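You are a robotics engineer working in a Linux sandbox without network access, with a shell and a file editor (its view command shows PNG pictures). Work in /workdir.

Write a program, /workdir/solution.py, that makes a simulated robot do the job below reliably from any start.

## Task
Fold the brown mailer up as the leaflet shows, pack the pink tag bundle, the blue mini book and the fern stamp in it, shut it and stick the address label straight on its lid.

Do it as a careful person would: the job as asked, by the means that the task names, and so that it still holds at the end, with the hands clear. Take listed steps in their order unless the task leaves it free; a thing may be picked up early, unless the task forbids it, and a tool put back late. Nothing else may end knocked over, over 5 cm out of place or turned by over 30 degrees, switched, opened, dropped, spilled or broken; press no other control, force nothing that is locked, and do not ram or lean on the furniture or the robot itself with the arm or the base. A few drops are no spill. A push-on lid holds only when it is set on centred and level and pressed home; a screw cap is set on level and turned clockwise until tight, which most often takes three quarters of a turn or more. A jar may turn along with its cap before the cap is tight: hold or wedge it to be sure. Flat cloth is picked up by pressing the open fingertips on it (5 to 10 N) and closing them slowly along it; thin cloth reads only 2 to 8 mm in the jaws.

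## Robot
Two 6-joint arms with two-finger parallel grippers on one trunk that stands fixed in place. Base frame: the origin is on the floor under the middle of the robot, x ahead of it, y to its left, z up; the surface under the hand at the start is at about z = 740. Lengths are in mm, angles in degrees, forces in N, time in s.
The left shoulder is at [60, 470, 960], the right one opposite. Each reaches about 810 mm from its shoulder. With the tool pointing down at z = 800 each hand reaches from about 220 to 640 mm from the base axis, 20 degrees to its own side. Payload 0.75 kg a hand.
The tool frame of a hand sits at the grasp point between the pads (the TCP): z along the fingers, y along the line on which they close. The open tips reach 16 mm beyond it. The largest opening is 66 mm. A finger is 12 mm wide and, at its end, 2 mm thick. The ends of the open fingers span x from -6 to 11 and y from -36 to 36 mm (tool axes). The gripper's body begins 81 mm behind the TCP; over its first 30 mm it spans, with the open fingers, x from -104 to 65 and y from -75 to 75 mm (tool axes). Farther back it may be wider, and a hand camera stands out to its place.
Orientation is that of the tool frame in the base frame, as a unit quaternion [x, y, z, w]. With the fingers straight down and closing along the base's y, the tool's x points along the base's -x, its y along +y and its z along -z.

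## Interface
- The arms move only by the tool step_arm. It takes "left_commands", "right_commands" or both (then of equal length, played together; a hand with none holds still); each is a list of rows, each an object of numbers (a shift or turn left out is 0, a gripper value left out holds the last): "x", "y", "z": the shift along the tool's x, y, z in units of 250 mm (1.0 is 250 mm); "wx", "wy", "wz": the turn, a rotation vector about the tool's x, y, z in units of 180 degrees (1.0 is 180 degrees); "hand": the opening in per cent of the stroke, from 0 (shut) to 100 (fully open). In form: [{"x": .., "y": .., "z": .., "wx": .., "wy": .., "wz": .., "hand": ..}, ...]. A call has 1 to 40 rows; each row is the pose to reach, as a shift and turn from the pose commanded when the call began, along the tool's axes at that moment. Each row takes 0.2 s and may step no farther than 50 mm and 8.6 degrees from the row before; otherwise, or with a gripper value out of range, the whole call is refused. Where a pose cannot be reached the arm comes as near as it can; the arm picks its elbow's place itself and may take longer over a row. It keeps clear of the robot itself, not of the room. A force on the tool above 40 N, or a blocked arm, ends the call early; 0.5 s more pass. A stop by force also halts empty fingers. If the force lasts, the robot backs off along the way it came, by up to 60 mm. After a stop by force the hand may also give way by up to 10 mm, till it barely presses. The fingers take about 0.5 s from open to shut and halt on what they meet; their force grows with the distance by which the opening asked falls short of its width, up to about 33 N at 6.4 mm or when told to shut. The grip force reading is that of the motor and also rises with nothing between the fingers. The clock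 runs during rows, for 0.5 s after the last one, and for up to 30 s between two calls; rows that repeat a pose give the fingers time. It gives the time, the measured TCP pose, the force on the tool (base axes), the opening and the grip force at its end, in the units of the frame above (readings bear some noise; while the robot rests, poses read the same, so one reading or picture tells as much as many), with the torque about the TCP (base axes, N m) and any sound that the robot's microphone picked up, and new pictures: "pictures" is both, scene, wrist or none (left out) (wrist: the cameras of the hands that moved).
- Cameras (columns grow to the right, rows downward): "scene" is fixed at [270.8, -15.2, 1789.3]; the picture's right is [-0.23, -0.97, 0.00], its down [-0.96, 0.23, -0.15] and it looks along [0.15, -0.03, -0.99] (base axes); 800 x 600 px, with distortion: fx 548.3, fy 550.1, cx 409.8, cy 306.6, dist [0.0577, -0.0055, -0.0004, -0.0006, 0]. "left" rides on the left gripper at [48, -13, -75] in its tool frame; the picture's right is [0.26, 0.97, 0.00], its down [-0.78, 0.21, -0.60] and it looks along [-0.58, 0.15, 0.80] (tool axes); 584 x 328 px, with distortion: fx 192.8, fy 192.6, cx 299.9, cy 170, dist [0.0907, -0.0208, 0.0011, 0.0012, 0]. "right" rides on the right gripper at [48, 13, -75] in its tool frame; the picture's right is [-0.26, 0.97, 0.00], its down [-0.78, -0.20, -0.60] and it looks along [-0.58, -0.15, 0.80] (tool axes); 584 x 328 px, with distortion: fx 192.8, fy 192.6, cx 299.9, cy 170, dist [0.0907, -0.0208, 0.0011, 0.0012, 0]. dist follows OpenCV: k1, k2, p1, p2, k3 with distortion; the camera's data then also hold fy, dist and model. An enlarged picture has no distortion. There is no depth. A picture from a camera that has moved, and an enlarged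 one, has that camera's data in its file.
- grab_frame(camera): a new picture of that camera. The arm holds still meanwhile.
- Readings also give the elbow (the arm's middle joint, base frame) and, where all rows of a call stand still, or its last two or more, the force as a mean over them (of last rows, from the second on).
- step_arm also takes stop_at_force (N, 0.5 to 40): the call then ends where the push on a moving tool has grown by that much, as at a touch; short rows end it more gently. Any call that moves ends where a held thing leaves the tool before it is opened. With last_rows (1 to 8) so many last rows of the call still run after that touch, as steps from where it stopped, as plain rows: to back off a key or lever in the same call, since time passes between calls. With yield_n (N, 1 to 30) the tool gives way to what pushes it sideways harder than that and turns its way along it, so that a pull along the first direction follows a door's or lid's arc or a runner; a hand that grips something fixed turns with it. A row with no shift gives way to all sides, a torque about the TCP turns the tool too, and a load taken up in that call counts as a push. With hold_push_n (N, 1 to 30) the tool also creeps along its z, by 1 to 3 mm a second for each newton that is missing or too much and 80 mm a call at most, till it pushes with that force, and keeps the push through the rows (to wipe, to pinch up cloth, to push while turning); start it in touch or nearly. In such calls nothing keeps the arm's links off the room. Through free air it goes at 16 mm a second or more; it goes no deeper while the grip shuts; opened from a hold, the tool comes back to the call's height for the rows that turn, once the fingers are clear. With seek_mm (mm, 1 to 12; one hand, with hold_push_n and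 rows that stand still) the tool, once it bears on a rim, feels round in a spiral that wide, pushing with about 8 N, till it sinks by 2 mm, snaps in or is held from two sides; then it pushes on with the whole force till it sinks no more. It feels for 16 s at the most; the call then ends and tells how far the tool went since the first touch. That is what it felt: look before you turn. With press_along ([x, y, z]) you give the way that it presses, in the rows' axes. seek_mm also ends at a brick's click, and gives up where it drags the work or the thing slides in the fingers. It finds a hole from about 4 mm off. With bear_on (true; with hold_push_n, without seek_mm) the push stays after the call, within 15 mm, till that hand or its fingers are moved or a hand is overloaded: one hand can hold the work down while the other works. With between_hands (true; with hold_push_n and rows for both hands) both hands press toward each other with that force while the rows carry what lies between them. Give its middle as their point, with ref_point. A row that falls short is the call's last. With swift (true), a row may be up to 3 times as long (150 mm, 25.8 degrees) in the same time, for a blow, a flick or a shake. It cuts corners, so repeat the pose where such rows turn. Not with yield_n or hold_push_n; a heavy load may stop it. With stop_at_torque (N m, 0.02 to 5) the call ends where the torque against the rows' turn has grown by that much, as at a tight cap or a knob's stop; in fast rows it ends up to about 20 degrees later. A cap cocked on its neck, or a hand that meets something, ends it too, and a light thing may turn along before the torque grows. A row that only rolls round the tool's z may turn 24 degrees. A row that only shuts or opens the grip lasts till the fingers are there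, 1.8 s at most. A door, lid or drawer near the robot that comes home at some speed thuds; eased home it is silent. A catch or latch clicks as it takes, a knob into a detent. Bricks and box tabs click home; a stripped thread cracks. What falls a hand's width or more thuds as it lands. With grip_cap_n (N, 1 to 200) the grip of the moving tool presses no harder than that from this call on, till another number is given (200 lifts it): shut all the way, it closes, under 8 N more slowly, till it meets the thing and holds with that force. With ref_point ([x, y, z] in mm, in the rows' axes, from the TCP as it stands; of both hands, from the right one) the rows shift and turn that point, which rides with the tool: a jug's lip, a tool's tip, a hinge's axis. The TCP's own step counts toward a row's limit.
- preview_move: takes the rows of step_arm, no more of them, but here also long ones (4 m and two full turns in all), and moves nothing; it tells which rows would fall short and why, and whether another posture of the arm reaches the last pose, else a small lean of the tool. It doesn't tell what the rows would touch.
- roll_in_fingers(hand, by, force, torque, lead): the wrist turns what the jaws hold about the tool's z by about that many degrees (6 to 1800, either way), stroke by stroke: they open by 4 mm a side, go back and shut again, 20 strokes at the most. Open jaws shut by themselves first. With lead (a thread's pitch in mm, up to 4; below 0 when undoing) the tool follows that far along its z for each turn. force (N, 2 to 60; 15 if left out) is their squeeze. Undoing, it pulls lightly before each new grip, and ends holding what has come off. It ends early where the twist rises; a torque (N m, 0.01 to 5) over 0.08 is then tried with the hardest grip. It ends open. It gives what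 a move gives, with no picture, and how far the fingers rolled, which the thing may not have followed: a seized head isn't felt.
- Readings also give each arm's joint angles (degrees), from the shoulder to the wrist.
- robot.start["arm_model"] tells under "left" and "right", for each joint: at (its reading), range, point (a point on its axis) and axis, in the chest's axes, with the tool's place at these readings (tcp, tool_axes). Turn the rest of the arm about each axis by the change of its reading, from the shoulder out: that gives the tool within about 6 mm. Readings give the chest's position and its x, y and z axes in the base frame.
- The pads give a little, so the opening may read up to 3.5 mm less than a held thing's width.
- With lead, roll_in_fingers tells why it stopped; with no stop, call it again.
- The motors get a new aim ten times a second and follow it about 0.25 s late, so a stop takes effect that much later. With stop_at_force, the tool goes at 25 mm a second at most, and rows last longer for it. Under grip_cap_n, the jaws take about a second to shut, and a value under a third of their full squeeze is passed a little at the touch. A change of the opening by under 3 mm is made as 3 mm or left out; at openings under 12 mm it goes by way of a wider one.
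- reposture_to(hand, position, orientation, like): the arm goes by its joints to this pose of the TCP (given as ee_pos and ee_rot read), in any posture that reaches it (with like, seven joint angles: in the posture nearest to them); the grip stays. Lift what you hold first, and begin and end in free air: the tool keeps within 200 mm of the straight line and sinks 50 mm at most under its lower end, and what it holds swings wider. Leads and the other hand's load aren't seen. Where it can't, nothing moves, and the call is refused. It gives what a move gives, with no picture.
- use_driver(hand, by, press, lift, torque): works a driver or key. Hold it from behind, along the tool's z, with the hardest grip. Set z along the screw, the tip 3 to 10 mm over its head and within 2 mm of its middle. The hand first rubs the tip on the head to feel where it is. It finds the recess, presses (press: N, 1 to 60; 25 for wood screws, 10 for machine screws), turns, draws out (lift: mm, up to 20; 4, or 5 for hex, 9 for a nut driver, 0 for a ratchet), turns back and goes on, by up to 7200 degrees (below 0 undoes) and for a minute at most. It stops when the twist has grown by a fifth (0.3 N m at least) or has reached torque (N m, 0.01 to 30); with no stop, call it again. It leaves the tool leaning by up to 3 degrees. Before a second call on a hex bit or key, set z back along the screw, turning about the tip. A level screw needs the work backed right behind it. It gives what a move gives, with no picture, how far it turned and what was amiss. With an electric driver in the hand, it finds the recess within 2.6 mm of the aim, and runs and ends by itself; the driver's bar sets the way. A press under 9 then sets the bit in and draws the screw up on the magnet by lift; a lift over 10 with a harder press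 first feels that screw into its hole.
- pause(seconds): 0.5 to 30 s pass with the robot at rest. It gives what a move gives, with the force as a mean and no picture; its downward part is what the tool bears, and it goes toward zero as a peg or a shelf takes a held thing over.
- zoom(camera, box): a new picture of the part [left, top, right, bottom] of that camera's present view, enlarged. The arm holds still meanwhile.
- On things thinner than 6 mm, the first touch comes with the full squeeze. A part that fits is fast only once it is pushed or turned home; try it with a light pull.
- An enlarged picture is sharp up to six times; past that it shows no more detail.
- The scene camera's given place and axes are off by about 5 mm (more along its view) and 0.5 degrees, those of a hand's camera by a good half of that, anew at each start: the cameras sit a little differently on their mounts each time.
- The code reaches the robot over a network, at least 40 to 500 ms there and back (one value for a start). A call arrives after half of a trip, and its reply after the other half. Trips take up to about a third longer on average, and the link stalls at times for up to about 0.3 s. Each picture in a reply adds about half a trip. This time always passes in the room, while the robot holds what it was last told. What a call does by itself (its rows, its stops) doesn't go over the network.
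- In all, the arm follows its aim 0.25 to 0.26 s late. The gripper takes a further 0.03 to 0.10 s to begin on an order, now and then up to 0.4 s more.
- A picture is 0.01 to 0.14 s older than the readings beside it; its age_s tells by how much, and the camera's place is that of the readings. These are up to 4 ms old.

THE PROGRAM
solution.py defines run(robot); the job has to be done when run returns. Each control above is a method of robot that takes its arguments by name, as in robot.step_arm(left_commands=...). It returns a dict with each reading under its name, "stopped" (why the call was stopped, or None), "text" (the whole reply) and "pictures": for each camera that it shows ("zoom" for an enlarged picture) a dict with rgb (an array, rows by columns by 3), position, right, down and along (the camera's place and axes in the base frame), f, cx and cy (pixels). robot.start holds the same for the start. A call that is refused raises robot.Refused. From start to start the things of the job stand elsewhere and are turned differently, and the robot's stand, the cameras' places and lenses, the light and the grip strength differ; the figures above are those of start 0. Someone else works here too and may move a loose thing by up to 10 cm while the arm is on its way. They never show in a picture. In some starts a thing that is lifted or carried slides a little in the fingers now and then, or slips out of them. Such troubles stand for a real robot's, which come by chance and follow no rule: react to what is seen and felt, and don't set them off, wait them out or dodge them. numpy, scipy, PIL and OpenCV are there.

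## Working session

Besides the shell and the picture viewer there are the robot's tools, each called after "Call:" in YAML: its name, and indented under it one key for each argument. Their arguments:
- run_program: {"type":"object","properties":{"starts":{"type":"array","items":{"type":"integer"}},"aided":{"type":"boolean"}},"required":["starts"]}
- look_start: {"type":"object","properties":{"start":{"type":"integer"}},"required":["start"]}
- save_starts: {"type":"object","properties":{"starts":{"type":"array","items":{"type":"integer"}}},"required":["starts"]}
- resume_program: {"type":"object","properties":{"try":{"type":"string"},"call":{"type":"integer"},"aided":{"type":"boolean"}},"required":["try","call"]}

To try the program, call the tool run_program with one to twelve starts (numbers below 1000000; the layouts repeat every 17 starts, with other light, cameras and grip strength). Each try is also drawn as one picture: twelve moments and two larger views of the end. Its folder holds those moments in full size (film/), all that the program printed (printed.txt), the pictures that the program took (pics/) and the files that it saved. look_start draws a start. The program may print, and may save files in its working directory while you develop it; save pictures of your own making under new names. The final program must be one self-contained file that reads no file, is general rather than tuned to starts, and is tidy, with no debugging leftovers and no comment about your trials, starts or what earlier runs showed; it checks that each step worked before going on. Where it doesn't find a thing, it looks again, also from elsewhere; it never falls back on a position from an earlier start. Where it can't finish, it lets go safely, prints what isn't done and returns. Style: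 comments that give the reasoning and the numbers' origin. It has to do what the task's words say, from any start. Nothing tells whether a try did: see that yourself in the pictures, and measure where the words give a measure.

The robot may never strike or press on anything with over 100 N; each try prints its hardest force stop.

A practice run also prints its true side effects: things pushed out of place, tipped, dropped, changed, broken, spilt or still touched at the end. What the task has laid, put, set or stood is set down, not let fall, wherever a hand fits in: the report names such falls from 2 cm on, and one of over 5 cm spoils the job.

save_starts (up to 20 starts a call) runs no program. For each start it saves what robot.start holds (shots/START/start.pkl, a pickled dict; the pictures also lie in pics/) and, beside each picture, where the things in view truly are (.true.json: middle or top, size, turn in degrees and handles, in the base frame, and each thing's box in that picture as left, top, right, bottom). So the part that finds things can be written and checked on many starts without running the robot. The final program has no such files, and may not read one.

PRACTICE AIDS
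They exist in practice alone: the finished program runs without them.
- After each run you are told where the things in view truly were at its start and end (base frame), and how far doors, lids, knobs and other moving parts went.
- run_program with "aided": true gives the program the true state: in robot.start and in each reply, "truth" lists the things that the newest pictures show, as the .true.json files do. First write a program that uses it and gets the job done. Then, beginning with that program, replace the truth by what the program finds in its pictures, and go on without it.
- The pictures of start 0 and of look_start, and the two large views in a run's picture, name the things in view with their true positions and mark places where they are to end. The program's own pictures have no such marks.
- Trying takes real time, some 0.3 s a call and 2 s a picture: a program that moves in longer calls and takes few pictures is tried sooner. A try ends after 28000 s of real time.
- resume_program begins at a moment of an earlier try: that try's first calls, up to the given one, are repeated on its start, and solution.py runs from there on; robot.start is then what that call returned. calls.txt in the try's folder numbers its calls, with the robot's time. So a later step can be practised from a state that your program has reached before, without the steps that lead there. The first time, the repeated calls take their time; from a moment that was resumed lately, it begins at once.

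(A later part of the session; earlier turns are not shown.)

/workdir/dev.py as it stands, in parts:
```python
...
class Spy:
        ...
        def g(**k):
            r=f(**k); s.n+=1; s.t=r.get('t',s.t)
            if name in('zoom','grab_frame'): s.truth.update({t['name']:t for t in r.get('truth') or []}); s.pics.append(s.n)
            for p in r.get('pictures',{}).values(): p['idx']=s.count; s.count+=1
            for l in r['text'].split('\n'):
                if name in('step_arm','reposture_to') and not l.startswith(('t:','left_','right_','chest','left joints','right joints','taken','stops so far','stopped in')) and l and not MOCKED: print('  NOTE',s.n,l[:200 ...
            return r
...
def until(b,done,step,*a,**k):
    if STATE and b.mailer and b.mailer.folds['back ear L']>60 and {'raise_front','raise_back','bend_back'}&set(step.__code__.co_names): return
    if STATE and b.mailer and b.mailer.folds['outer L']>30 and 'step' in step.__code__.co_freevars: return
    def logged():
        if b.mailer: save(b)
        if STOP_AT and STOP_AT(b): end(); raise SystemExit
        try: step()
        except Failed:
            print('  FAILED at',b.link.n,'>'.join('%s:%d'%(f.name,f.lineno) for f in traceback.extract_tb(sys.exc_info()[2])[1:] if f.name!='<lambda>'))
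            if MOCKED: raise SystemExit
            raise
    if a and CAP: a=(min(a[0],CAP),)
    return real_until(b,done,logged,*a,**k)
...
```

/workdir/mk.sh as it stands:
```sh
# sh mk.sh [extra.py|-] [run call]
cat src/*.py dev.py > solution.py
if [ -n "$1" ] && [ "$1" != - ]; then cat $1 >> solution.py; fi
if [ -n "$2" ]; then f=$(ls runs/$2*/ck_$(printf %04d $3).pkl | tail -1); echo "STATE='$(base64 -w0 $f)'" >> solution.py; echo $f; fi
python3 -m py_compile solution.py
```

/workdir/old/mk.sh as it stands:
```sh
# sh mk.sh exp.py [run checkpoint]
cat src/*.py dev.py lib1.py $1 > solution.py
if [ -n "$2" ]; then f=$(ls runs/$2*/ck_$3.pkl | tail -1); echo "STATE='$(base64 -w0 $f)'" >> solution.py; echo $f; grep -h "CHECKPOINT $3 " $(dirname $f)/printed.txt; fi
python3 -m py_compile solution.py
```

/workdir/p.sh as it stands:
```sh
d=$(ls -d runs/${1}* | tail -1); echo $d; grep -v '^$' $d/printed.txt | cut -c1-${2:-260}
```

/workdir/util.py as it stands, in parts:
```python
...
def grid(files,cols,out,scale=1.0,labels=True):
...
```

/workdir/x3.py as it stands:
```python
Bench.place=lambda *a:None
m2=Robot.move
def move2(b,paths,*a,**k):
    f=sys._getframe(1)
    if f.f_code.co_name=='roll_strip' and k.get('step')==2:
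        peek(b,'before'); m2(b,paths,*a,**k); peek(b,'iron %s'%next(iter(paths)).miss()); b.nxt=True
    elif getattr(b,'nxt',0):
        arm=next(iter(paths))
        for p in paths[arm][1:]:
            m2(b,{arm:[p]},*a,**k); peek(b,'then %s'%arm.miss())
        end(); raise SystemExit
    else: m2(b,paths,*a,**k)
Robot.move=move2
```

```bash
cd /workdir; sh p.sh 064; cut -c1-150 runs/064_start8/trace.txt; sed -n '690,697p' runs/063_start8/calls.txt;  head -5 runs/064_start8/calls.txt; tail -3 runs/064_start8/calls.txt; sed -n '665,694p' runs/063_start8/trace.txt | head -0;  awk '$1>=670 && $1<=694' runs/063_start8/trace.txt | cut -c1-150
```

```text
runs/064_start8
695 spot pink tag bundle None 0.66 (array([427., 340., 748.]), 81) ('err', array([-3., -2.,  0.]), -1)
697 spot blue mini book None 0.60 (array([521., 367., 748.]), -27) ('err', array([-4., -5.,  0.]), -4)
699 spot fern stamp None 0.52 (array([355., 319., 748.]), -81) ('err', array([-2., -2.,  0.]), -4)
701 spot label None 0.74 (array([ 407., -324.,  815.]), 9) ('err', array([-1.,  2.,  0.]), 0)
718 1279s set_wall<fold_box: F=88 B=88 FeL=90 BeL=90 oL=90 tL=81 iL=98 FeR=87? BeR=88? oR=38? tR=10? iR=9? @363,116,-32.3 | err -1.0 0.3 -0.5 {'front ear L': -4} q -0.41 0.8
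  FAILED at 721 set_wall:1629>move2:2275>move:2234>move:513>plan:506
the left hand cannot reach [544. 202. 908.]; letting go and looking again
729 1315s fold_box: F=88 B=88 FeL=90 BeL=88? oL=90 tL=81 iL=98 FeR=88? BeR=88? oR=38 iR=18 @383,117,-43.3 | err -1.5 -0.7 -0.2 {'front ear L': -4} q 0.8
  FAILED at 729 set_wall:1625>enter:1183>swing:548
the left hand cannot reach its work; letting go and looking again
732 1315s fold_box: F=88 B=88 FeL=90 BeL=88? oL=90 tL=81 iL=98 FeR=88? BeR=88? oR=38 iR=18 @383,117,-43.3 | err -1.5 -0.8 -0.3 {'front ear L': -4} q 0.8
  FAILED at 732 set_wall:1625>enter:1183>swing:548
the left hand cannot reach its work; letting go and looking again
735 1315s fold_box: F=88 B=88 FeL=90 BeL=88? oL=90 tL=81 iL=98 FeR=88? BeR=88? oR=38 iR=18 @383,117,-43.3 | err -1.5 -0.8 -0.3 {'front ear L': -4} q 0.8
Stopped: the left hand cannot reach its work. Not done: folding the mailer, packing the pink tag bundle, packing the blue mini book, packing the fern stamp, shutting the mailer, sticking the label on, smoothing the label.
703 move2:2275 l tip [ 66.  97. 138.] miss [-1.5 -1.2 -2. ] F [-5.  2.  2.] w 26.1
704 move2:2275 l tip [111. 101. 135.] miss [2.5 2.4 2.5] F [-6.  0.  5.] w 26.1
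705 move2:2275 l tip [113. 101. 135.] miss [4.1 2.6 3.3] F [ 3. -0.  7.] w 26.1
706 move2:2275 l tip [113. 101. 135.] miss [4.1 2.6 3.3] F [-1.  2.  7.] w 26.1
707 move2:2275 l tip [105. 171. 167.] miss [-0.5  0.5 -1.1] F [ 6. -1. -3.] w 26.1
708 move2:2275 l tip [ -6. 291. 235.] miss [-0.2  0.6 -0. ] F [ 5.  0. -2.] w 26.1
710 move2:2275 l tip [ -5. 291. 234.] miss [ 0.2  1.1 -1.1] F [ 3.  1. -3.] w 66.0
712 move2:2275 r tip [   8. -295.  234.] miss [ 0.6 -0.7 -1.5] F [ 2. -2.  2.] w 66.0
720 move2:2275 l tip [ 64.  95. 140.] miss [-0.7 -2.7  0. ] F [ 9.  4. -3.] w 26.1
721 move2:2275 l tip [109.  98. 132.] miss [ 0.1 -0.7  0.5] F [-13.  -4.   2.] w 26.1
721 move2:2275 l tip [109.  98. 132.] miss [ 0.1 -0.7  0.5] F [-13.  -4.   2.] w 26.1
722 move2:2275 l tip [110.  99. 135.] miss [1.  1.5 2.8] F [ 8.  3. -4.] w 26.1
723 move2:2275 l tip [110.  98. 136.] miss [0.8 0.5 3.3] F [-2. -1. -3.] w 45.9
724 move2:2275 l tip [111.  96. 136.] miss [ 0.9 -1.7 -0.1] F [-13.  -5.   0.] w 45.9
726 move2:2275 l tip [-192.  222.  235.] miss [ 0.   0.9 -0.1] F [ 1.  2. -1.] w 66.0
690 1238.6 s reposture_to
691 1239.6 s step_arm
692 1239.7 s zoom
693 1239.9 s zoom
694 1243.7 s reposture_to
695 1246.3 s step_arm
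696 1249.7 s step_arm
697 1250.5 s step_arm
1 1.8 s reposture_to
2 3.9 s reposture_to
3 4.0 s grab_frame
4 4.6 s zoom
5 6.7 s reposture_to
733 1320.9 s zoom
734 1321.0 s zoom
735 1321.2 s zoom
671 press:1261 l tip [-28.  50.  11.] miss [-3.1 -0.4 -0.6] F [ 1. -0.  2.] w 0.0
672 settle:580 l tip [-25.  51.  11.] miss [-0.3  1.  -0.6] F [-3.  5.  3.] w 0.0
673 settle:580 l tip [-24.  49.  13.] miss [ 1.2 -0.7  1.8] F [ 0. -0. -4.] w 0.0
674 settle:580 l tip [-26.  51.  11.] miss [-1.2  0.7 -0.2] F [ 1. -1.  1.] w 0.0
675 press:1263 l tip [-26.  50.   2.] miss [-1.4  0.5  0. ] F [ 1. -2. 20.] w 0.0
679 curl_strip:1627 r tip [ -32. -227.   26.] miss [ 0.5 -1.8 -1.6] F [-4. -3.  3.] w 65.7
680 settle:580 r tip [ -31. -223.   29.] miss [1.7 1.5 0.8] F [ 1.  0. -4.] w 65.7
681 settle:580 r tip [ -33. -223.   28.] miss [-0.4  2.1  0.3] F [-0.  2.  2.] w 65.7
682 settle:580 r tip [ -34. -225.   27.] miss [-1.5 -0.5 -1. ] F [ 4.  3. -4.] w 65.7
683 curl_strip:1629 r tip [ -34. -173.   51.] miss [-1.2 -4.  -3.2] F [-0. -2. -4.] w 65.7
684 curl_strip:1630 r tip [ -34. -190.   38.] miss [-0.8  5.2  1.8] F [2. 8. 1.] w 2.3
685 curl_strip:1633 r tip [-16. -93. 124.] miss [ 16.8 -11.3   6.4] F [ -5. -18.   8.] w 3.6
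687 curl_strip:1635 r tip [ -35. -145.  102.] miss [-1.7  1.2 -2.9] F [ 6. 10. -7.] w 2.0
688 ungrip:1187 r tip [ -35. -146.  105.] miss [-1.6  0.3  0.5] F [ 4.  6. -3.] w 33.0
689 leave:1178 r tip [   3. -296.  235.] miss [-1.  -1.8  0.4] F [-0. -0. -4.] w 33.0
691 watch:1234 r tip [   4. -294.  234.] miss [-0.1 -0.3 -1.1] F [1. 1. 2.] w 66.0
```

```bash
cd /workdir; sed -i "s/{'raise_front','raise_back','bend_back'}/{'raise_front','raise_back','bend_back','set_wall'}/" dev.py; sh mk.sh x3.py 063_start8 693
```

```text
runs/063_start8/ck_0693.pkl
```

Call:
resume_program:
  try: "063_start8"
  call: 693
  aided: true

```text
start 8: the program ran to its end; ended at 1321 s after 63 calls; force stops 0; side effects: parcel is still touched; parcel right side is still touched; parcel right inner is still touched; picture: runs/065_start8/film.png
truly, at the start (base frame, mm): brown mailer middle [266.0, 2.0, 741.0], turned -117.0 degrees; pink tag bundle middle [432.0, 343.0, 748.0], turned -98.0 degrees; brown mailer inside top [270.0, 0.0, 743.0], turned -117.0 degrees; blue mini book middle [527.0, 372.0, 748.0], turned 157.0 degrees; fern stamp middle [359.0, 321.0, 748.0], turned -77.0 degrees; address label middle [412.0, -326.0, 815.0], turned -81.0 degrees; brown mailer back wall middle [354.0, -43.0, 741.0], turned to -0.0 degrees (shut 90.0, open 0.0); brown mailer right back ear middle [299.0, -147.0, 741.0], turned to 0.0 degrees (shut 90.0, open 0.0); brown mailer lid middle [440.0, -87.0, 741.0], turned to -0.0 degrees (shut 90.0, open 0.0); brown mailer right lid wing middle [390.0, -184.0, 741.0], turned to 0.0 degrees (shut 90.0, open 0.0); brown mailer left back ear middle [406.0, 63.0, 741.0], turned to 0.0 degrees (shut 90.0, open 0.0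); brown mailer right outer wall middle [207.0, -114.0, 741.0], turned to 0.0 degrees (shut 90.0, open 0.0); brown mailer left lid wing middle [489.0, 11.0, 741.0], turned to 0.0 degrees (shut 90.0, open 0.0); brown mailer right wall top middle [189.0, -150.0, 741.0], turned to 0.0 degrees (shut 90.0, open 0.0); brown mailer left outer wall middle [325.0, 117.0, 741.0], turned to 0.0 degrees (shut 90.0, open 0.0); brown mailer tuck flap middle [522.0, -129.0, 741.0], turned to -0.0 degrees (shut 90.0, open 0.0)
truly, at the end (base frame, mm): brown mailer middle [347.0, 117.0, 741.0], turned -119.0 degrees; pink tag bundle middle [432.0, 343.0, 748.0], turned -98.0 degrees; brown mailer inside top [351.0, 115.0, 743.0], turned -119.0 degrees; blue mini book middle [527.0, 372.0, 748.0], turned 157.0 degrees; fern stamp middle [359.0, 321.0, 748.0], turned -77.0 degrees; address label middle [412.0, -326.0, 815.0], turned -81.0 degrees; brown mailer right inner wall middle [314.0, 56.0, 803.0], turned to 116.3 degrees (shut 90.0, open 0.0); brown mailer right outer wall middle [300.0, 32.0, 778.0], turned to 83.9 degrees (shut 90.0, open 0.0); brown mailer right front ear middle [273.0, 55.0, 778.0], turned to 89.0 degrees (shut 90.0, open 0.0); brown mailer right wall top middle [299.0, 29.0, 818.0], turned to 9.5 degrees (shut 90.0, open 0.0); brown mailer left front ear middle [360.0, 213.0, 778.0], turned to 89.5 degrees (shut 90.0, open 0.0); brown mailer left inner wall middle [389.0, 193.0, 780.0], turned to 98.4 degrees (shut 90.0, open 0.0); brown mailer right back ear middle [334.0, 21.0, 777.0], turned to 89.0 degrees (shut 90.0, open 0.0); brown mailer front wall middle [292.0, 147.0, 778.0], turned to 88.1 degrees (shut 90.0, open 0.0); brown mailer left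 wall top middle [391.0, 196.0, 815.0], turned to 81.0 degrees (shut 90.0, open 0.0); brown mailer left back ear middle [421.0, 179.0, 777.0], turned to 89.5 degrees (shut 90.0, open 0.0)
truly, parts that move: brown mailer back wall turns from 90 (shut) to 0 (open) degrees: -0 at the start, -0 to 88.3 on the way, 88.3 at the end; brown mailer right back ear turns from 90 (shut) to 0 (open) degrees: 0 at the start, 0 to 89.2 on the way, 89 at the end; brown mailer lid turns from 90 (shut) to 0 (open) degrees: -0 at the start, -1.4 to -0 on the way, -0.7 at the end; brown mailer right lid wing turns from 90 (shut) to 0 (open) degrees: 0 at the start, -0.8 to 0 on the way, -0.8 at the end; brown mailer left back ear turns from 90 (shut) to 0 (open) degrees: 0 at the start, 0 to 89.5 on the way, 89.5 at the end; brown mailer right outer wall turns from 90 (shut) to 0 (open) degrees: 0 at the start, 0 to 85.7 on the way, 83.9 at the end; brown mailer left lid wing turns from 90 (shut) to 0 (open) degrees: 0 at the start, 0 to 1.1 on the way, 1.1 at the end; brown mailer right wall top turns from 90 (shut) to 0 (open) degrees: 0 at the start, 0 to 11.2 on the way, 9.5 at the end
```

```bash
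cd /workdir; sh p.sh 065 | grep -v spot; cut -c1-150 runs/065_start8/trace.txt; python3 - <<'E'
import glob
from util import grid
fs=sorted(glob.glob('runs/065_start8/pics/*.png'),key=lambda f:int(f.split('/')[-1].split('_')[0]))
fs=[f for f in fs if 'left' in f or 'right' in f][-12:-4]; print(fs[:2]); grid(fs[0::2]+fs[1::2],4,'view/g.png',0.75)
E
```

```text
runs/065_start8
713 1269s moved<hold<build_side: F=88 B=88 FeL=90 BeL=88? oL=90 tL=81 iL=98 FeR=88 BeR=88 oR=38 iR=18 @344,117,-29.3 | err -1.0 -0.2 0.3 {'front ear L': -4} q -0.51 0.84
  FAILED at 713 build_side:1747>hold:1289>moved:1261
the mailer has moved; letting go and looking again
719 1283s fold_box: F=89 B=89 lid=-3 flap=2? FeL=90 BeL=90 oL=90 tL=81 iL=98 FeR=88? BeR=88? oR=39 iR=18 @344,117,-29.3 | err -0.4 -0.8 0.2 {'front ear L': -4} q 0.81
727 1296s moved<hold<build_side: F=88 B=88 FeL=90 BeL=90 oL=90 tL=81 iL=98 FeR=88 BeR=88 oR=38? tR=7? iR=14? @344,117,-29.3 | err -0.4 -0.4 0.2 {'front ear L': -4} q 0.84
  736 peek before F=88 B=90 lid=-4 FeL=90 BeL=90 oL=90 tL=81 iL=98 FeR=88 BeR=88 oR=62 tR=10 iR=92 @344,117,-29.3 tilt 0
  740 peek iron [1.8 0.3 1.9] F=88 B=90 FeL=90 BeL=90 oL=90 tL=81 iL=98 FeR=88 BeR=88 oR=74 tR=10 iR=102 @344,117,-29.3 tilt 0
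  744 peek then [ 0.6 -3.6 -1.8] F=88 B=89 FeL=90 oL=90 tL=81 iL=98 FeR=88 BeR=88 oR=77 tR=9 iR=100 @344,117,-29.3 tilt 0
  748 peek then [ 0.8 -3.3 -3.1] F=88 B=89 FeL=90 oL=90 tL=81 iL=98 FeR=89 BeR=89 oR=80 tR=8 iR=97 @344,117,-29.3 tilt 0
  752 peek then [-1.3 -3.5 -3.5] F=88 B=89 FeL=90 oL=90 tL=81 iL=98 FeR=89 BeR=89 oR=86 tR=8 iR=98 @344,117,-29.3 tilt 0
  756 peek then [-0.3 -1.4 -1.4] F=88 B=90 FeL=90 BeL=90 oL=90 tL=81 iL=98 FeR=89 BeR=89 oR=84 tR=10 iR=116 @344,117,-29.3 tilt 0
703 move2:2275 l tip [-29.  53.   9.] miss [-3.5  3.3 -2.9] F [ 1. -1.  3.] w 0.0
704 move2:2275 l tip [-26.  53.   8.] miss [-1.   2.8 -3.3] F [-4.  5.  1.] w 0.0
705 move2:2275 l tip [-27.  50.  12.] miss [-1.9  0.1  1. ] F [-0.  0. -4.] w 0.0
706 move2:2275 l tip [-22.  50.  12.] miss [ 2.8 -0.3  1. ] F [-4.  5.  1.] w 0.0
707 move2:2275 l tip [-21.  50.   3.] miss [ 3.6 -0.3  0.2] F [-3.  4. 16.] w 0.0
709 move2:2275 r tip [   7. -295.  234.] miss [ 0.  -0.8 -1.3] F [ 1. -2.  2.] w 66.0
714 move2:2275 l tip [-159.  245.  238.] miss [1.4 3.  3. ] F [ 1. -0. -3.] w 0.0
716 move2:2275 l tip [-161.  243.  234.] miss [-0.5  0.4 -1.1] F [1. 1. 1.] w 66.0
721 move2:2275 l tip [-27.  47.   9.] miss [-1.9 -2.7 -2.4] F [ 1. -0.  2.] w 0.0
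722 move2:2275 l tip [-25.  51.  10.] miss [-0.1  1.  -1.9] F [ 0. -0. -3.] w 0.0
723 move2:2275 l tip [-24.  50.  12.] miss [ 0.8 -0.4  0.8] F [ 6. -2. -4.] w 0.0
724 move2:2275 l tip [-25.  49.  12.] miss [-0.  -0.6  0.3] F [-5.  1.  2.] w 0.0
725 move2:2275 l tip [-23.  47.   3.] miss [ 1.8 -3.3  0.5] F [ 3. -3. 13.] w 0.0
729 move2:2275 r tip [ -10. -222.   69.] miss [ 0.  -2.1  1.3] F [ 1. -1.  5.] w 39.6
730 move2:2275 r tip [ -10. -130.   77.] miss [0.  2.4 2.7] F [ 1. -8.  3.] w 65.3
731 move2:2275 r tip [ -11. -130.   75.] miss [-0.6  2.6  1.1] F [-1.  2.  4.] w 65.7
732 move2:2275 r tip [ -10. -132.   77.] miss [0.4 0.6 2.7] F [-2.  6. -1.] w 65.3
733 move2:2275 r tip [ -10. -133.   73.] miss [ 0.3 -0.3 -0.7] F [-1.  0.  4.] w 65.7
737 move2:2269 r tip [  -9. -113.   65.] miss [1.5 1.1 1.9] F [ 0. -5.  4.] w 65.7
741 move2:2273 r tip [  -8. -101.   63.] miss [ 2.2 -2.8 -1.8] F [1. 1. 4.] w 65.7
745 move2:2273 r tip [ -8. -79.  61.] miss [ 2.4 -2.5 -3.1] F [ 0. -8.  3.] w 65.7
749 move2:2273 r tip [ -9. -70.  56.] miss [ 0.6 -3.8 -3.5] F [-0. -8.  2.] w 65.7
753 move2:2273 r tip [-10. -68.  38.] miss [ 0.4 -1.3 -1.4] F [-0. -9.  3.] w 60.7
['runs/065_start8/pics/797_left.png', 'runs/065_start8/pics/798_right.png']
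```

View /workdir/view/g.png

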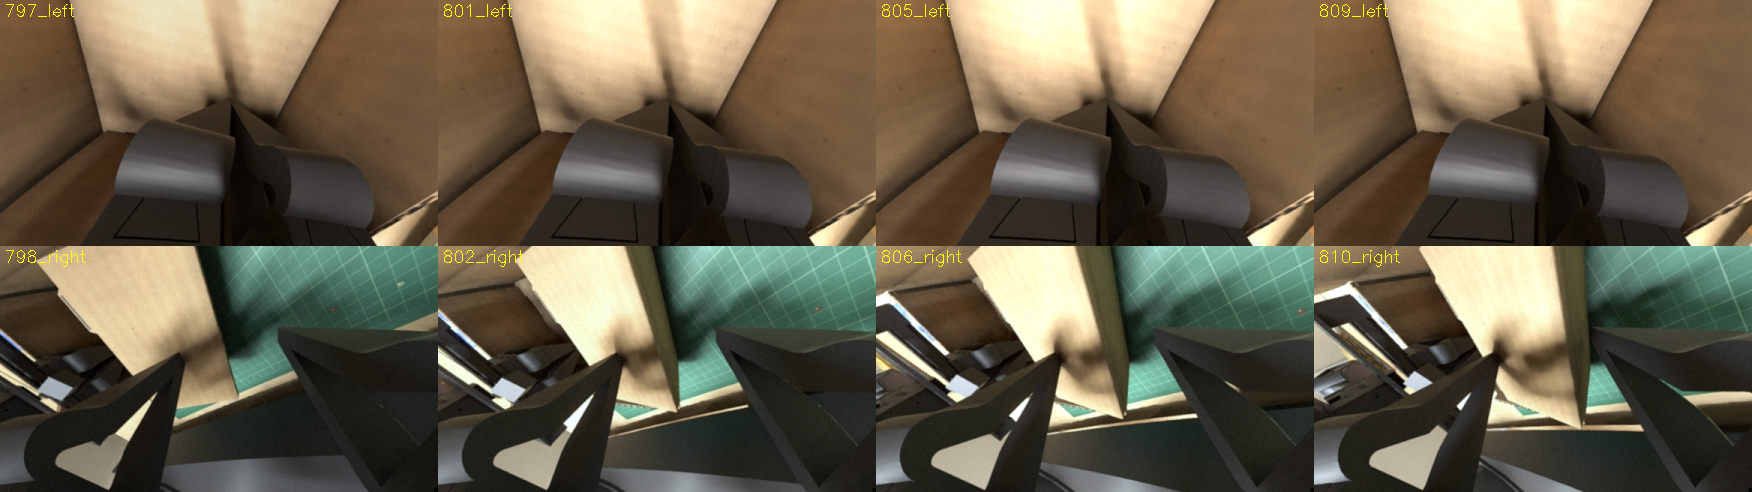

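```bash
cd /workdir && wc -l src/*.py && cat src/i_fold.py
```

```text
    59 src/a_base.py
   175 src/b_model.py
    63 src/c_view.py
   291 src/d_arm.py
   150 src/e_fit.py
    71 src/f_survey.py
    83 src/g_things.py
   198 src/g_track.py
   274 src/h_bench.py
   404 src/i_fold.py
   310 src/j_pack.py
  2078 total


# ---------------------------------------------------------------- folding the box
# Where a fingertip pins the mailer down, how the hand stands (heading, tilt, roll), and the force.
STRIP_HOLD = ((-30, 205), (-90, 72, -90), 12)
EAR_HOLD = ((-20, 118), (-90, 86, 180), 10)
BOTTOM_HOLD = ((-25, 50), (-90, 86, 180), 14)
STRIPS = ('inner L', 'outer L', 'outer R', 'inner R')


def height(b, arm, name, edge):
    """How high a point on the edge of a panel is above the table."""
    return b.mailer.point(name, edge[0], arm.sign * edge[1])[2] - TABLE


def hook(b, arm, name, edge, inward, width, attitude, top, hold):
    """Lift the edge of a panel that lies flat, so that a finger can get under it afterwards.

    No finger is thin enough to slip under the card. So one slides along the mat up to the edge
    while the other hand pins the blank, and as long as it pushes toward the crease, friction
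    lets it take the edge along on an arc. The panel keeps about a third of that bend.
    """
    other, push = b.other(arm), 7
    b.hold(other, *hold, force=18)
    R, d = b.aim(arm, *attitude), b.along(arm, *inward, 0)
    foot = b.at(arm, *edge, 0)

    def finger(point, force=None):
        return lower_jaw(point, R), R, None, force
    b.enter(arm, [finger(foot)], 100)
    b.move({arm: [finger(foot - 5 * d + 90 * Z), finger(foot - 5 * d + 8 * Z)]})
    b.settle(arm)
    b.move({arm: [finger(foot - 5 * d, -3 * Z), ()]}, step=3)
    b.move({arm: [finger(foot, push * d - 3 * Z), (), ()], other: [(None, None, None, -3 * d - 18 * Z)]})
    # The edge slips off a finger that keeps moving, but stays on one that halts every few millimetres.
    for a in range(3, top + 1, 3):
        spoke = Z * sind(a) - d * cosd(a)
        b.move({arm: [finger(foot + width * d + 0.5 * Z + (width - 0.8) * spoke, -push * spoke)]})
    out = foot - 15 * d
    b.move({arm: [(arm.pose()[0], None, None, FREE), finger(out + (width * sind(top) + 5) * Z), finger(out + 100 * Z)],
            other: [(other.pose()[0], None, None, -10 * Z)]}, step=12)
    b.leave(arm)
    b.release(other)
    b.look({name: 0.55 * (top - 15)})


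def raise_front(b):
    """Push the front wall up and over, far enough for it to spring back upright."""
    # From x = 395 on, the hand at the wall's edge clears the robot's platform.
    b.place(Site(b.things, (412, -10, 0), NAMES, dxs=(0, 10)), 15)
    # Both hands reach farthest near the robot's middle line.
    arm, other, v = b.left, b.right, np.clip(10 - b.mailer.y, 28, 70)
    edge = (-134, v)
    if height(b, arm, 'front', edge) < 15:
        return hook(b, arm, 'front', edge, (1, 0), 72.5, (0, 77, -90), 48, ((38, -v), (-90, 55, -90)))
    b.hold(other, (40, 60), (-90, 55, -90))
    R, ahead, start = b.aim(arm, 0, 80, -90), b.mailer.R[:, 0], b.mailer.folds['front']

    def against(a):
        """At first the wall's edge rides on the finger; beyond upright the tip bears on its face."""
        r, off, past = (72, 0, 10 + a / 8) if a < 90 else (55, 2.5, 0)
        spoke, normal = Z * sind(a) - ahead * cosd(a), ahead * sind(a) + Z * cosd(a)
        point = b.at(arm, -61.5, max(v, 45), CARD / 2) + r * spoke - off * normal + past * R[:, 2]
        return lower_jaw(point, R), R, None, resistance(a, 180) / r * normal + ahead * max(0, 1 - a / 90)
    # The jaws' play takes 8 degrees off the bend; a second go adds what the first fell short by.
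    top = b.bent['front'] = min(163, b.bent['front'] + (88 - start) / 0.64 if start > 70 else overbend(88) + 8)
    before = against(start)[0] - 8 * ahead
    b.enter(arm, [(before, R), against(top)], 100)
    b.move({arm: [(before + 80 * Z,), (before,)]})
    b.move({arm: [against(a) for a in np.linspace(start, 86, 12)]}, step=6)
    b.move({arm: [against(a) for a in np.linspace(95, top, 7)]}, step=10)
    b.settle(arm)
    b.wait(12)
    b.move({arm: [(against(a)[0], R, None, FREE) for a in (140, 125, 110, 96, 70)]}, step=10)
    b.leave(arm, against(70)[0] + 70 * Z)
    b.release(other)
    b.look({'front': 86, 'front ear L': -15, 'front ear R': -15})


def back_site(b):
    """The hand that is to reach behind the back wall, and a site on its side of the table, if things leave room there."""
    sites = {b.left: Site(b.things, (316, 35, 2), STRIPS, dxs=(0,)),
             b.right: Site(b.things, (316, -30, -2), STRIPS, high=((90, 200, -245, -100),), dxs=(0,))}
    return max(sites.items(), key=lambda option: option[0].sign * option[1].goal.y)


def raise_back(b):
    """Raise the back wall by a wing of the lid, which keeps the lid in line with the wall."""
    # At x = 322 the lid is within reach, and a hand on a side strip still clears the platform.
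    flat = [name for name in NAMES if not name.startswith('front')]
    b.place(Site(b.things, (322, back_site(b)[1].goal.y, 1), flat), 20)
    arm = b.left if b.mailer.y > -40 else b.right
    other, name, edge = b.other(arm), named('wing', arm), (200, 145.2)
    if height(b, arm, name, edge) < 7:
        return hook(b, arm, name, edge, (0, -1), 63.5, (-90, 68, -90), 30, ((200, 20), None))

    def grip(wall, lid, wing, opening=0):
        """The lower finger lies under the wing, 38 mm from its crease."""
        R, t = b.panel(name, {'back': wall, 'lid': lid, name: wing})
        return (R @ vec(200, arm.sign * 119.7, JAW * opening or CARD / 2) + t,
                R @ pointing(-90 * arm.sign, 0, -90 * arm.sign), opening)
    top = 159       # with the give of lid and wing this bends the wall to about 145 degrees

    def over(wall):
        """The lid is held back a little so that it passes above the front wall."""
        part = (wall - 76) / (top - 76)
        return grip(wall, -7 - 23 * part, -6 - 4 * part)
    b.hold(other, (-15, 45), (-90, 66))
    folds = b.mailer.folds
    if folds['back'] < 15:
        R = b.aim(arm, -90, 42, -90)
        under = [(lower_jaw(b.at(arm, 200, v, w), R), R) for v, w in ((160, 70), (155, 8), (150, 3.5), (120, 3.5))]
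        b.enter(arm, [*under, grip(0, 0, 40), over(76), over(top), over(104)], 100)
        b.move({arm: under[:2]})
        b.settle(arm)
        b.move({arm: under[2:]}, step=5)
        b.move({arm: [grip(0, 0, 38, 100), grip(8, 4, 36, 100), grip(16, 8, 30, 100)]}, step=8)
        b.move({arm: [grip(16, 8, 30, opening) for opening in (80, 60, 40, 25, 12, 0, 0, 0, 0)]})
        rise = [grip(a, 12 - a / 4, 39.6 - 0.6 * a) for a in range(20, 77, 8)]
    else:
        tip, R, _ = grip(folds['back'], folds['lid'], folds[name])
        b.enter(arm, [(tip, R), over(76), over(top), over(104)], 60)
        b.move({arm: [(tip - 70 * R[:, 2],), (tip,)]})
        b.grip(arm, 200)
        rise = [over(a) for a in np.linspace(min(folds['back'] + 5, 76), 76, 6)]
    if not 0.8 < arm.width < 7:
        raise Failed('the wing is not between the jaws')
    b.move({arm: rise}, step=12)
    # The wall is about to sweep over the bottom, so the other hand moves out to the strip.
    b.release(other)
    b.press({other: b.spot(other, *STRIP_HOLD[:2])}, 7)
    b.duty[other] = 'strip'

    def bend(angles):
        return [(*over(a), resistance(a, 180) / 73 * b.along(arm, -sind(a), 0, cosd(a)) - Z) for a in angles]
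    b.move({arm: bend(np.linspace(83, top, 12)), other: [(None, None, None, b.along(arm, 1.5, 0, -7))]}, step=12,
           grip_cap_n=14)
    b.settle(arm)
    b.wait(12)
    b.move({arm: [(*over(a), FREE) for a in np.linspace(top - 10, 104, 5)]}, step=12)
    b.ungrip(arm, 100)
    tip, R, _ = over(104)
    b.leave(arm, tip - 45 * R[:, 2], tip - 45 * R[:, 2] + 90 * Z)
    b.release(other)
    b.look({'back': 86, 'lid': -6, name: 0})


def bend_back(b):
    """Press the back wall over with the fingertips: through the lid it cannot be bent far enough to stay."""
    arm, site = back_site(b)
    start, top = b.mailer.folds['back'] - 3, b.bent['back'] + 5

    def against(a, off=3, out=0):
        """The fingers come round the ear from behind, and stand up as the wall goes down."""
        heading, tilt, r = [np.interp(a, (85, 110, 150), values) for values in
                            ((-135, -133, -125), (22, 34, 60), (58, 56, 54))]
        point = b.mailer.copy({'back': a}).point('back', 61.5 + r, arm.sign * 75, -off)
        return point + b.along(arm, 0, out, out / 2), b.aim(arm, heading, tilt)

    def poses():
        return [against(start, 20, 105), against(start, 20)] + [against(a) for a in (start, 110, top)]
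    b.place(site, 60 if arm.posture_for(poses())[0] > 3 else 14)
    b.hold(b.other(arm), *STRIP_HOLD)
    b.enter(arm, poses(), 0)
    b.move({arm: poses()[:3]})
    # Past 137 degrees the ears bear on the side strips, and the wall takes a much harder push.
    b.move({arm: [(*against(a), None, np.interp(a, (95, 137, 150), (0, 2.5, 6)) * b.along(arm, -sind(a), 0, cosd(a)))
                  for a in np.linspace(start, top, 12)]}, step=6)
    b.settle(arm)
    b.wait(12)
    b.bent['back'] = top
    b.move({arm: [(*against(a), None, FREE) for a in np.linspace(top - 8, 82, 9)]
            + [against(82, 20), against(82, 20, 105)]}, step=8)
    b.leave(arm)
    b.release(b.other(arm))
    b.look({'back': 89, 'front': 84, 'lid': 0, 'back ear L': -20, 'back ear R': -20})


def hold_for_ear(b, arm):
    """The hand that comes behind the right back ear needs room beside the feeder."""
    b.place(Site(b.things, (342, -5, 0), STRIPS, high=((60, 170, -262, -200),)), 26)
    b.hold(b.other(arm), *EAR_HOLD)


def fold_back_ear(b, arm):
    """Push a back ear round with the fingertips; the wing above it leaves no room for a grip."""
    name = named('back ear', arm)
    hold_for_ear(b, arm)
    start = b.mailer.folds[name]
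    top = b.bent[name] = min(162, b.bent[name] + (89 - start) / 0.64 if start > 70 else overbend(89) + 6)

    def behind(a, off=4, back=0):
        """Steep at first, to keep the camera above the feeder; then flat and low, under the wing.

        The push makes the wall lean back by some degrees.
        """
        heading, tilt, w, lean = [np.interp(a, (0, 30, 60, 90, 120, 155), values) for values in (
            (-105, -95, -85, -84, -82, -77), (52, 43, 38, 36, 32, 31), (32, 32, 30, 27, 23, 22), (0, 0, 2, 4, 5, 5))]
        R, wall = b.aim(arm, heading, tilt), min(b.mailer.folds['back'], 90 - lean)
        return b.mailer.copy({name: a, 'back': wall}).point(name, 61.5 + w, arm.sign * 137.7, -off) - back * R[:, 2], R
    b.enter(arm, [behind(a) for a in (start, 60, top, 80)], 0)
    b.move({arm: [(behind(start, 16, 40)[0] + 70 * Z * (start < 40),), behind(start, 16, 18), behind(start, 16)]})
    b.settle(arm)
    b.move({arm: [(*behind(a), None, resistance(a, 68) / 48 * unit(behind(a + 1)[0] - behind(a)[0]))
                  for a in np.linspace(start, top, 12)]}, step=8)
    b.settle(arm)
    b.wait(12)
    b.move({arm: [(*behind(a), None, FREE) for a in np.linspace(top - 8, 80, 6)] + [behind(80, 8, 80)]}, step=12)
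    b.leave(arm)
    b.look({name: 89, 'back': 84})


def fold_front_ear(b, arm):
    """Take a front ear between the jaws, which keeps its wall from leaning, and overbend it."""
    name = named('front ear', arm)
    hold_for_ear(b, arm)
    start, leaning = b.mailer.folds[name] + 8, b.mailer.folds['front']

    def grip(a, opening=0):
        """The jaws stand the wall up as they turn; leaning 7 degrees toward the crease spares the wrist some roll."""
        place = b.mailer.copy({name: a, 'front': np.interp(a, (start, start + 40), (leaning, 87))})
        R, _ = b.panel(name, {name: a, 'front': 87})
        return place.point(name, -103.5, arm.sign * 132.7), R @ axes((cosd(7), arm.sign * sind(7), 0), arm.sign * Z), opening
    tip, R, _ = grip(start)
    top = b.bent[name] = min(160, b.bent[name] + (97 - start) / 0.64 if start > 78 else overbend(89) + 3)
    # At the end of the arc the wrist may run out of roll; the jaws then stay a little behind the ear.
    turned = arm.choose(np.arange(top, 130, -2), lambda top: [grip(a) for a in (start, 100, top)], 2.5)
    b.enter(arm, [grip(a) for a in (start, 100, turned, 90)], 55)
    b.move({arm: [(tip - 60 * R[:, 2] + 60 * Z,), (tip - 60 * R[:, 2],), (tip,)]})
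    b.settle(arm)
    b.move({arm: [grip(start, opening) for opening in (50, 30, 15, 0, 0, 0)]})
    if not 0.8 < arm.width < 7:
        raise Failed('the ear is not between the jaws')
    b.move({arm: [(grip(a)[0], grip(min(a, turned))[1]) for a in np.linspace(start, top, 14)[1:]]}, step=12)
    b.settle(arm)
    b.wait(12)
    b.move({arm: [grip(a) for a in np.linspace(top - 16, 90, 6)]}, step=12)
    b.ungrip(arm, 40)
    tip, R, _ = grip(90)
    b.leave(arm, tip - 60 * R[:, 2], tip - 60 * R[:, 2] + 60 * Z)
    b.look({name: 89, 'front': 87})


def leaning_wall(b):
    """Below 85 degrees a wall lifts its ears into the side walls' way; beyond 90.5 it is in their way itself."""
    return next((wall for wall in ('back', 'front') if abs(b.mailer.folds[wall] - 87.6) > 2.4), None)


def set_wall(b, arm, wall, angle):
    """Move a wall with the jaws loosely astride it: within some 15 degrees, friction keeps a crease as it is put."""
    start, opening = b.mailer.folds[wall], 40
    name, point, z = {'back': (named('wing', arm), (200, 98), (-sind(25), -cosd(25))),
                      'front': ('front', (-125, 45), (sind(60), -cosd(60)))}[wall]

    def astride(a, lead=0, back=0):
        R, t = b.panel(name, {wall: a})
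        fingers = vec(z[0], arm.sign * z[1], 0)
        tool = R @ axes(fingers, Z)
        return (R @ (vec(point[0], arm.sign * point[1], CARD / 2 + lead) - back * fingers) + t,
                tool @ turn(180 * Z) if tool[2, 0] > 0 else tool)
    b.enter(arm, [astride(start, back=80), astride(start), astride(angle)], opening)
    b.move({arm: [astride(start, back=80), astride(start)]}, step=15)
    b.move({arm: [astride(angle, np.sign(angle - start) * (JAW * opening - CARD / 2))]}, step=2)
    b.settle(arm)
    b.move({arm: [astride(angle), astride(angle, back=80)]}, step=10)
    b.leave(arm)
    b.look({wall: angle, 'lid': b.mailer.folds['lid']})


def curl_strip(b, arm):
    """Get a finger under a side strip, grip its end and crease the outer wall by standing it up."""
    outer, top, inner = (named(part, arm) for part in ('outer', 'top', 'inner'))

    def grip(a, bend, opening=0):
        R, t = b.panel(inner, {outer: a, top: 8, inner: bend})
        return (R @ vec(-33, arm.sign * 211.1, JAW * opening or CARD / 2) + t,
                R @ pointing(-90 * arm.sign, 0, -90 * arm.sign), opening)
    R = b.aim(arm, -90, 55, -90)
    under = [(lower_jaw(b.at(arm, -33, v, w), R), R) for v, w in ((258, 70), (252, 9), (248, 4), (228, 5), (212, 18))]
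    b.enter(arm, [*under, grip(45, 26), grip(91, 5), grip(55, 15)], 100)
    b.move({arm: under[:2]})
    b.settle(arm)
    b.move({arm: under[2:] + [grip(2, 45, 100)]}, step=8)
    b.move({arm: [grip(2, 45, opening) for opening in (80, 60, 40, 25, 12, 0, 0, 0, 0)]})
    if not 0.8 < arm.width < 7:
        raise Failed('the side strip is not between the jaws')
    b.move({arm: [grip(a, 47 - 0.46 * a) for a in np.linspace(15, 91, 6)]}, step=10)
    b.wait(6)
    b.move({arm: [grip(75, 10), grip(55, 15)]}, step=12)
    b.ungrip(arm, 50)
    tip, R, _ = grip(55, 15)
    b.leave(arm, tip - 55 * R[:, 2], b.at(arm, -33, 250, 130))
    b.look({outer: 50, top: 5, inner: 20})


def astride(b, arm, v, w, tilt, opening, finger=1, skew=0):
    """A pose with the jaws across a side wall and the outer (1) or inner (-1) fingertip at v, w."""
    R = b.aim(arm, skew - 90, tilt, 90)
    inward = R[:, 1] * np.sign(R[:, 1] @ b.along(arm, 0, -1, 0))
    return b.at(arm, -10, v, w) + finger * JAW * opening * inward, R, opening


def roll_strip(b, arm):
    """Roll the strip over the ears and squeeze the double wall until its tabs click into the bottom."""
    outer, top, inner = (named(part, arm) for part in ('outer', 'top', 'inner'))
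    # The inner finger pushes a straight strip up, rides over it and draws its end down; the outer one then
    # backs the wall. A strip that has been rolled before hangs over the ears, and the outer finger alone stands it up.
    straight = [(*pose, -1) for pose in (
        (200, 170, 85, 60), (200, 70, 82, 60), (165, 70, 80, 60), (125, 80, 76, 80), (101, 83, 74, 100),
        (92, 81, 73, 100), (88, 75, 72, 100), (83, 74, 71, 100), (68, 78, 66, 100), (48, 80, 61, 100))]
    rolled = [(*pose, 100, 1) for pose in ((185, 130, 74), (180, 60, 70), (148, 51, 62), (124, 55, 62), (110, 58, 63),
                                           (96, 55, 64))]
    backed = [(96, 45, 64, 100, 1), (96, 30, 72, 92, 1)]
    way = (rolled if b.mailer.folds[top] + b.mailer.folds[inner] > 55 else straight) + backed
    square = astride(b, arm, 90, 20, 89, 0)

    def skewed(way):
        return arm.choose([[astride(b, arm, *pose, skew) for pose in way] for skew in range(0, 30, 4)],
                          lambda path: path + [square])
    path = skewed(way)
    b.enter(arm, path + [square], path[0][2])
    b.move({arm: path[:2]})
    b.move({arm: path[2:5]}, step=8)
    b.settle(arm)
    b.move({arm: path[5:8]}, step=2)
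    b.move({arm: path[7:]}, step=8)
    b.release(b.other(arm))
    b.look({outer: 88, top: 75, inner: 45})
    heard = b.clicks
    for attempt in range(5):
        b.move({arm: [astride(b, arm, 96, 29, 82, 67), astride(b, arm, 96, 22, 89, 50)]}, step=6)
        b.settle(arm)
        b.move({arm: [astride(b, arm, 90, 20, 84 if attempt else 89, 0)] + [()] * 5}, step=6, grip_cap_n=30)
        # Three layers of card read under 10.2 mm: the tabs are then over their slots, and the fingers rub them in.
        for depth, force in ((0, 8), (2, 14), (4, 20)):
            if b.clicks < heard + 2 and arm.width < 10.2 and arm.pose()[0][2] > TABLE + 16:
                b.move({arm: [(*astride(b, arm, 90, 20 - depth, 89, 0), -force * Z), (), ()]}, step=3, grip_cap_n=10)
        if b.clicks > heard:
            b.mailer.folds.update({outer: 90, top: 82, inner: 98})
            b.duty[arm] = 'side wall'
            b.locked.add(arm)
            return b.look()
        # Where the tabs have stalled on the bottom, each fresh squeeze sets the creases a little further.
        shut = arm.width < 10.2
        b.move({arm: [(None, None, None, FREE), astride(b, arm, 96, 30, 80, 80), (), ()]})
        b.look({top: 60, inner: 80})
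        if shut and attempt:
            break
    # The strip's spring would lift the box along with the fingers, so the box is held while they leave.
    b.move({arm: skewed(rolled + backed)[-1:]}, step=8)
    b.look({outer: 80, top: 50, inner: 70})
    b.hold(b.other(arm), *BOTTOM_HOLD)
    b.move({arm: skewed(rolled + backed)[::-1]}, step=8, partly=True)
    b.leave(arm)
    b.look({outer: 51, top: 40, inner: 50})


def side_site(b):
    """Where the mailer leaves room for the work on the next side strip, or for what follows the last."""
    if not b.locked:
        far, near = (Site(b.things, (x, np.clip(b.mailer.y, -30, 30), 0), STRIPS, low=((-55, 10, 246, 285),))
                     for x in (342, 322))
        # Far to the right, the left hand has no reach to spare.
        return far if far.goal.y > -70 else near
    if len(b.locked) == 1:
        return Site(b.things, (342, 25, 0), ('bottom', 'outer R', 'inner R'), high=((-60, 15, -350, -246),))
    return Site(b.things, HOME, ('bottom',))


def build_side(b, arm):
    """Take the next step with a side strip."""
    inner, edge = named('inner', arm), (-10, 243.4)
    if height(b, arm, inner, edge) < 12 and b.mailer.folds[named('outer', arm)] < 25:
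        b.place(side_site(b), 26)
        return hook(b, arm, inner, edge, (0, -1), 74, (-90, 68, -90), 54, ((-12, 50), BOTTOM_HOLD[1]))
    if b.mailer.folds[named('outer', arm)] < 25:
        b.hold(b.other(arm), *BOTTOM_HOLD)
        return curl_strip(b, arm)
    for _ in range(3):
        b.place(side_site(b), 60)
        if leaning_wall(b) and not b.locked:
            set_wall(b, b.other(arm), leaning_wall(b), 88)
    b.hold(b.other(arm), *BOTTOM_HOLD)
    roll_strip(b, arm)
    if arm in b.locked:
        b.carry(arm, side_site(b).goal)
        b.release(arm)
        b.look()


def fold_box(b):
    """The leaflet's first four steps: front and back wall, ears, outer walls, inner walls."""
    def fold(name):
        return b.mailer.folds[name]
    b.until(lambda: fold('front') > (75 if b.bent['front'] > 162 else 84.5), lambda: raise_front(b), 9)
    b.until(lambda: fold('back') > 60, lambda: raise_back(b), 9)
    b.until(lambda: fold('back') > 86 or b.bent['back'] > 159, lambda: bend_back(b))
    # Until the sides go up, the lid leans back, out of the hands' way.
    b.until(lambda: fold('back') < 83, lambda: set_wall(b, b.left, 'back', 76))
    for arm in b.arms:
        for name, step in ((named('back ear', arm), fold_back_ear), (named('front ear', arm), fold_front_ear)):
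            b.until(lambda: fold(name) > (75 if b.bent[name] > 159 else 84), lambda: step(b, arm), 5)
    for arm in b.arms:
        b.until(lambda: arm in b.locked, lambda: build_side(b, arm), 10)
```

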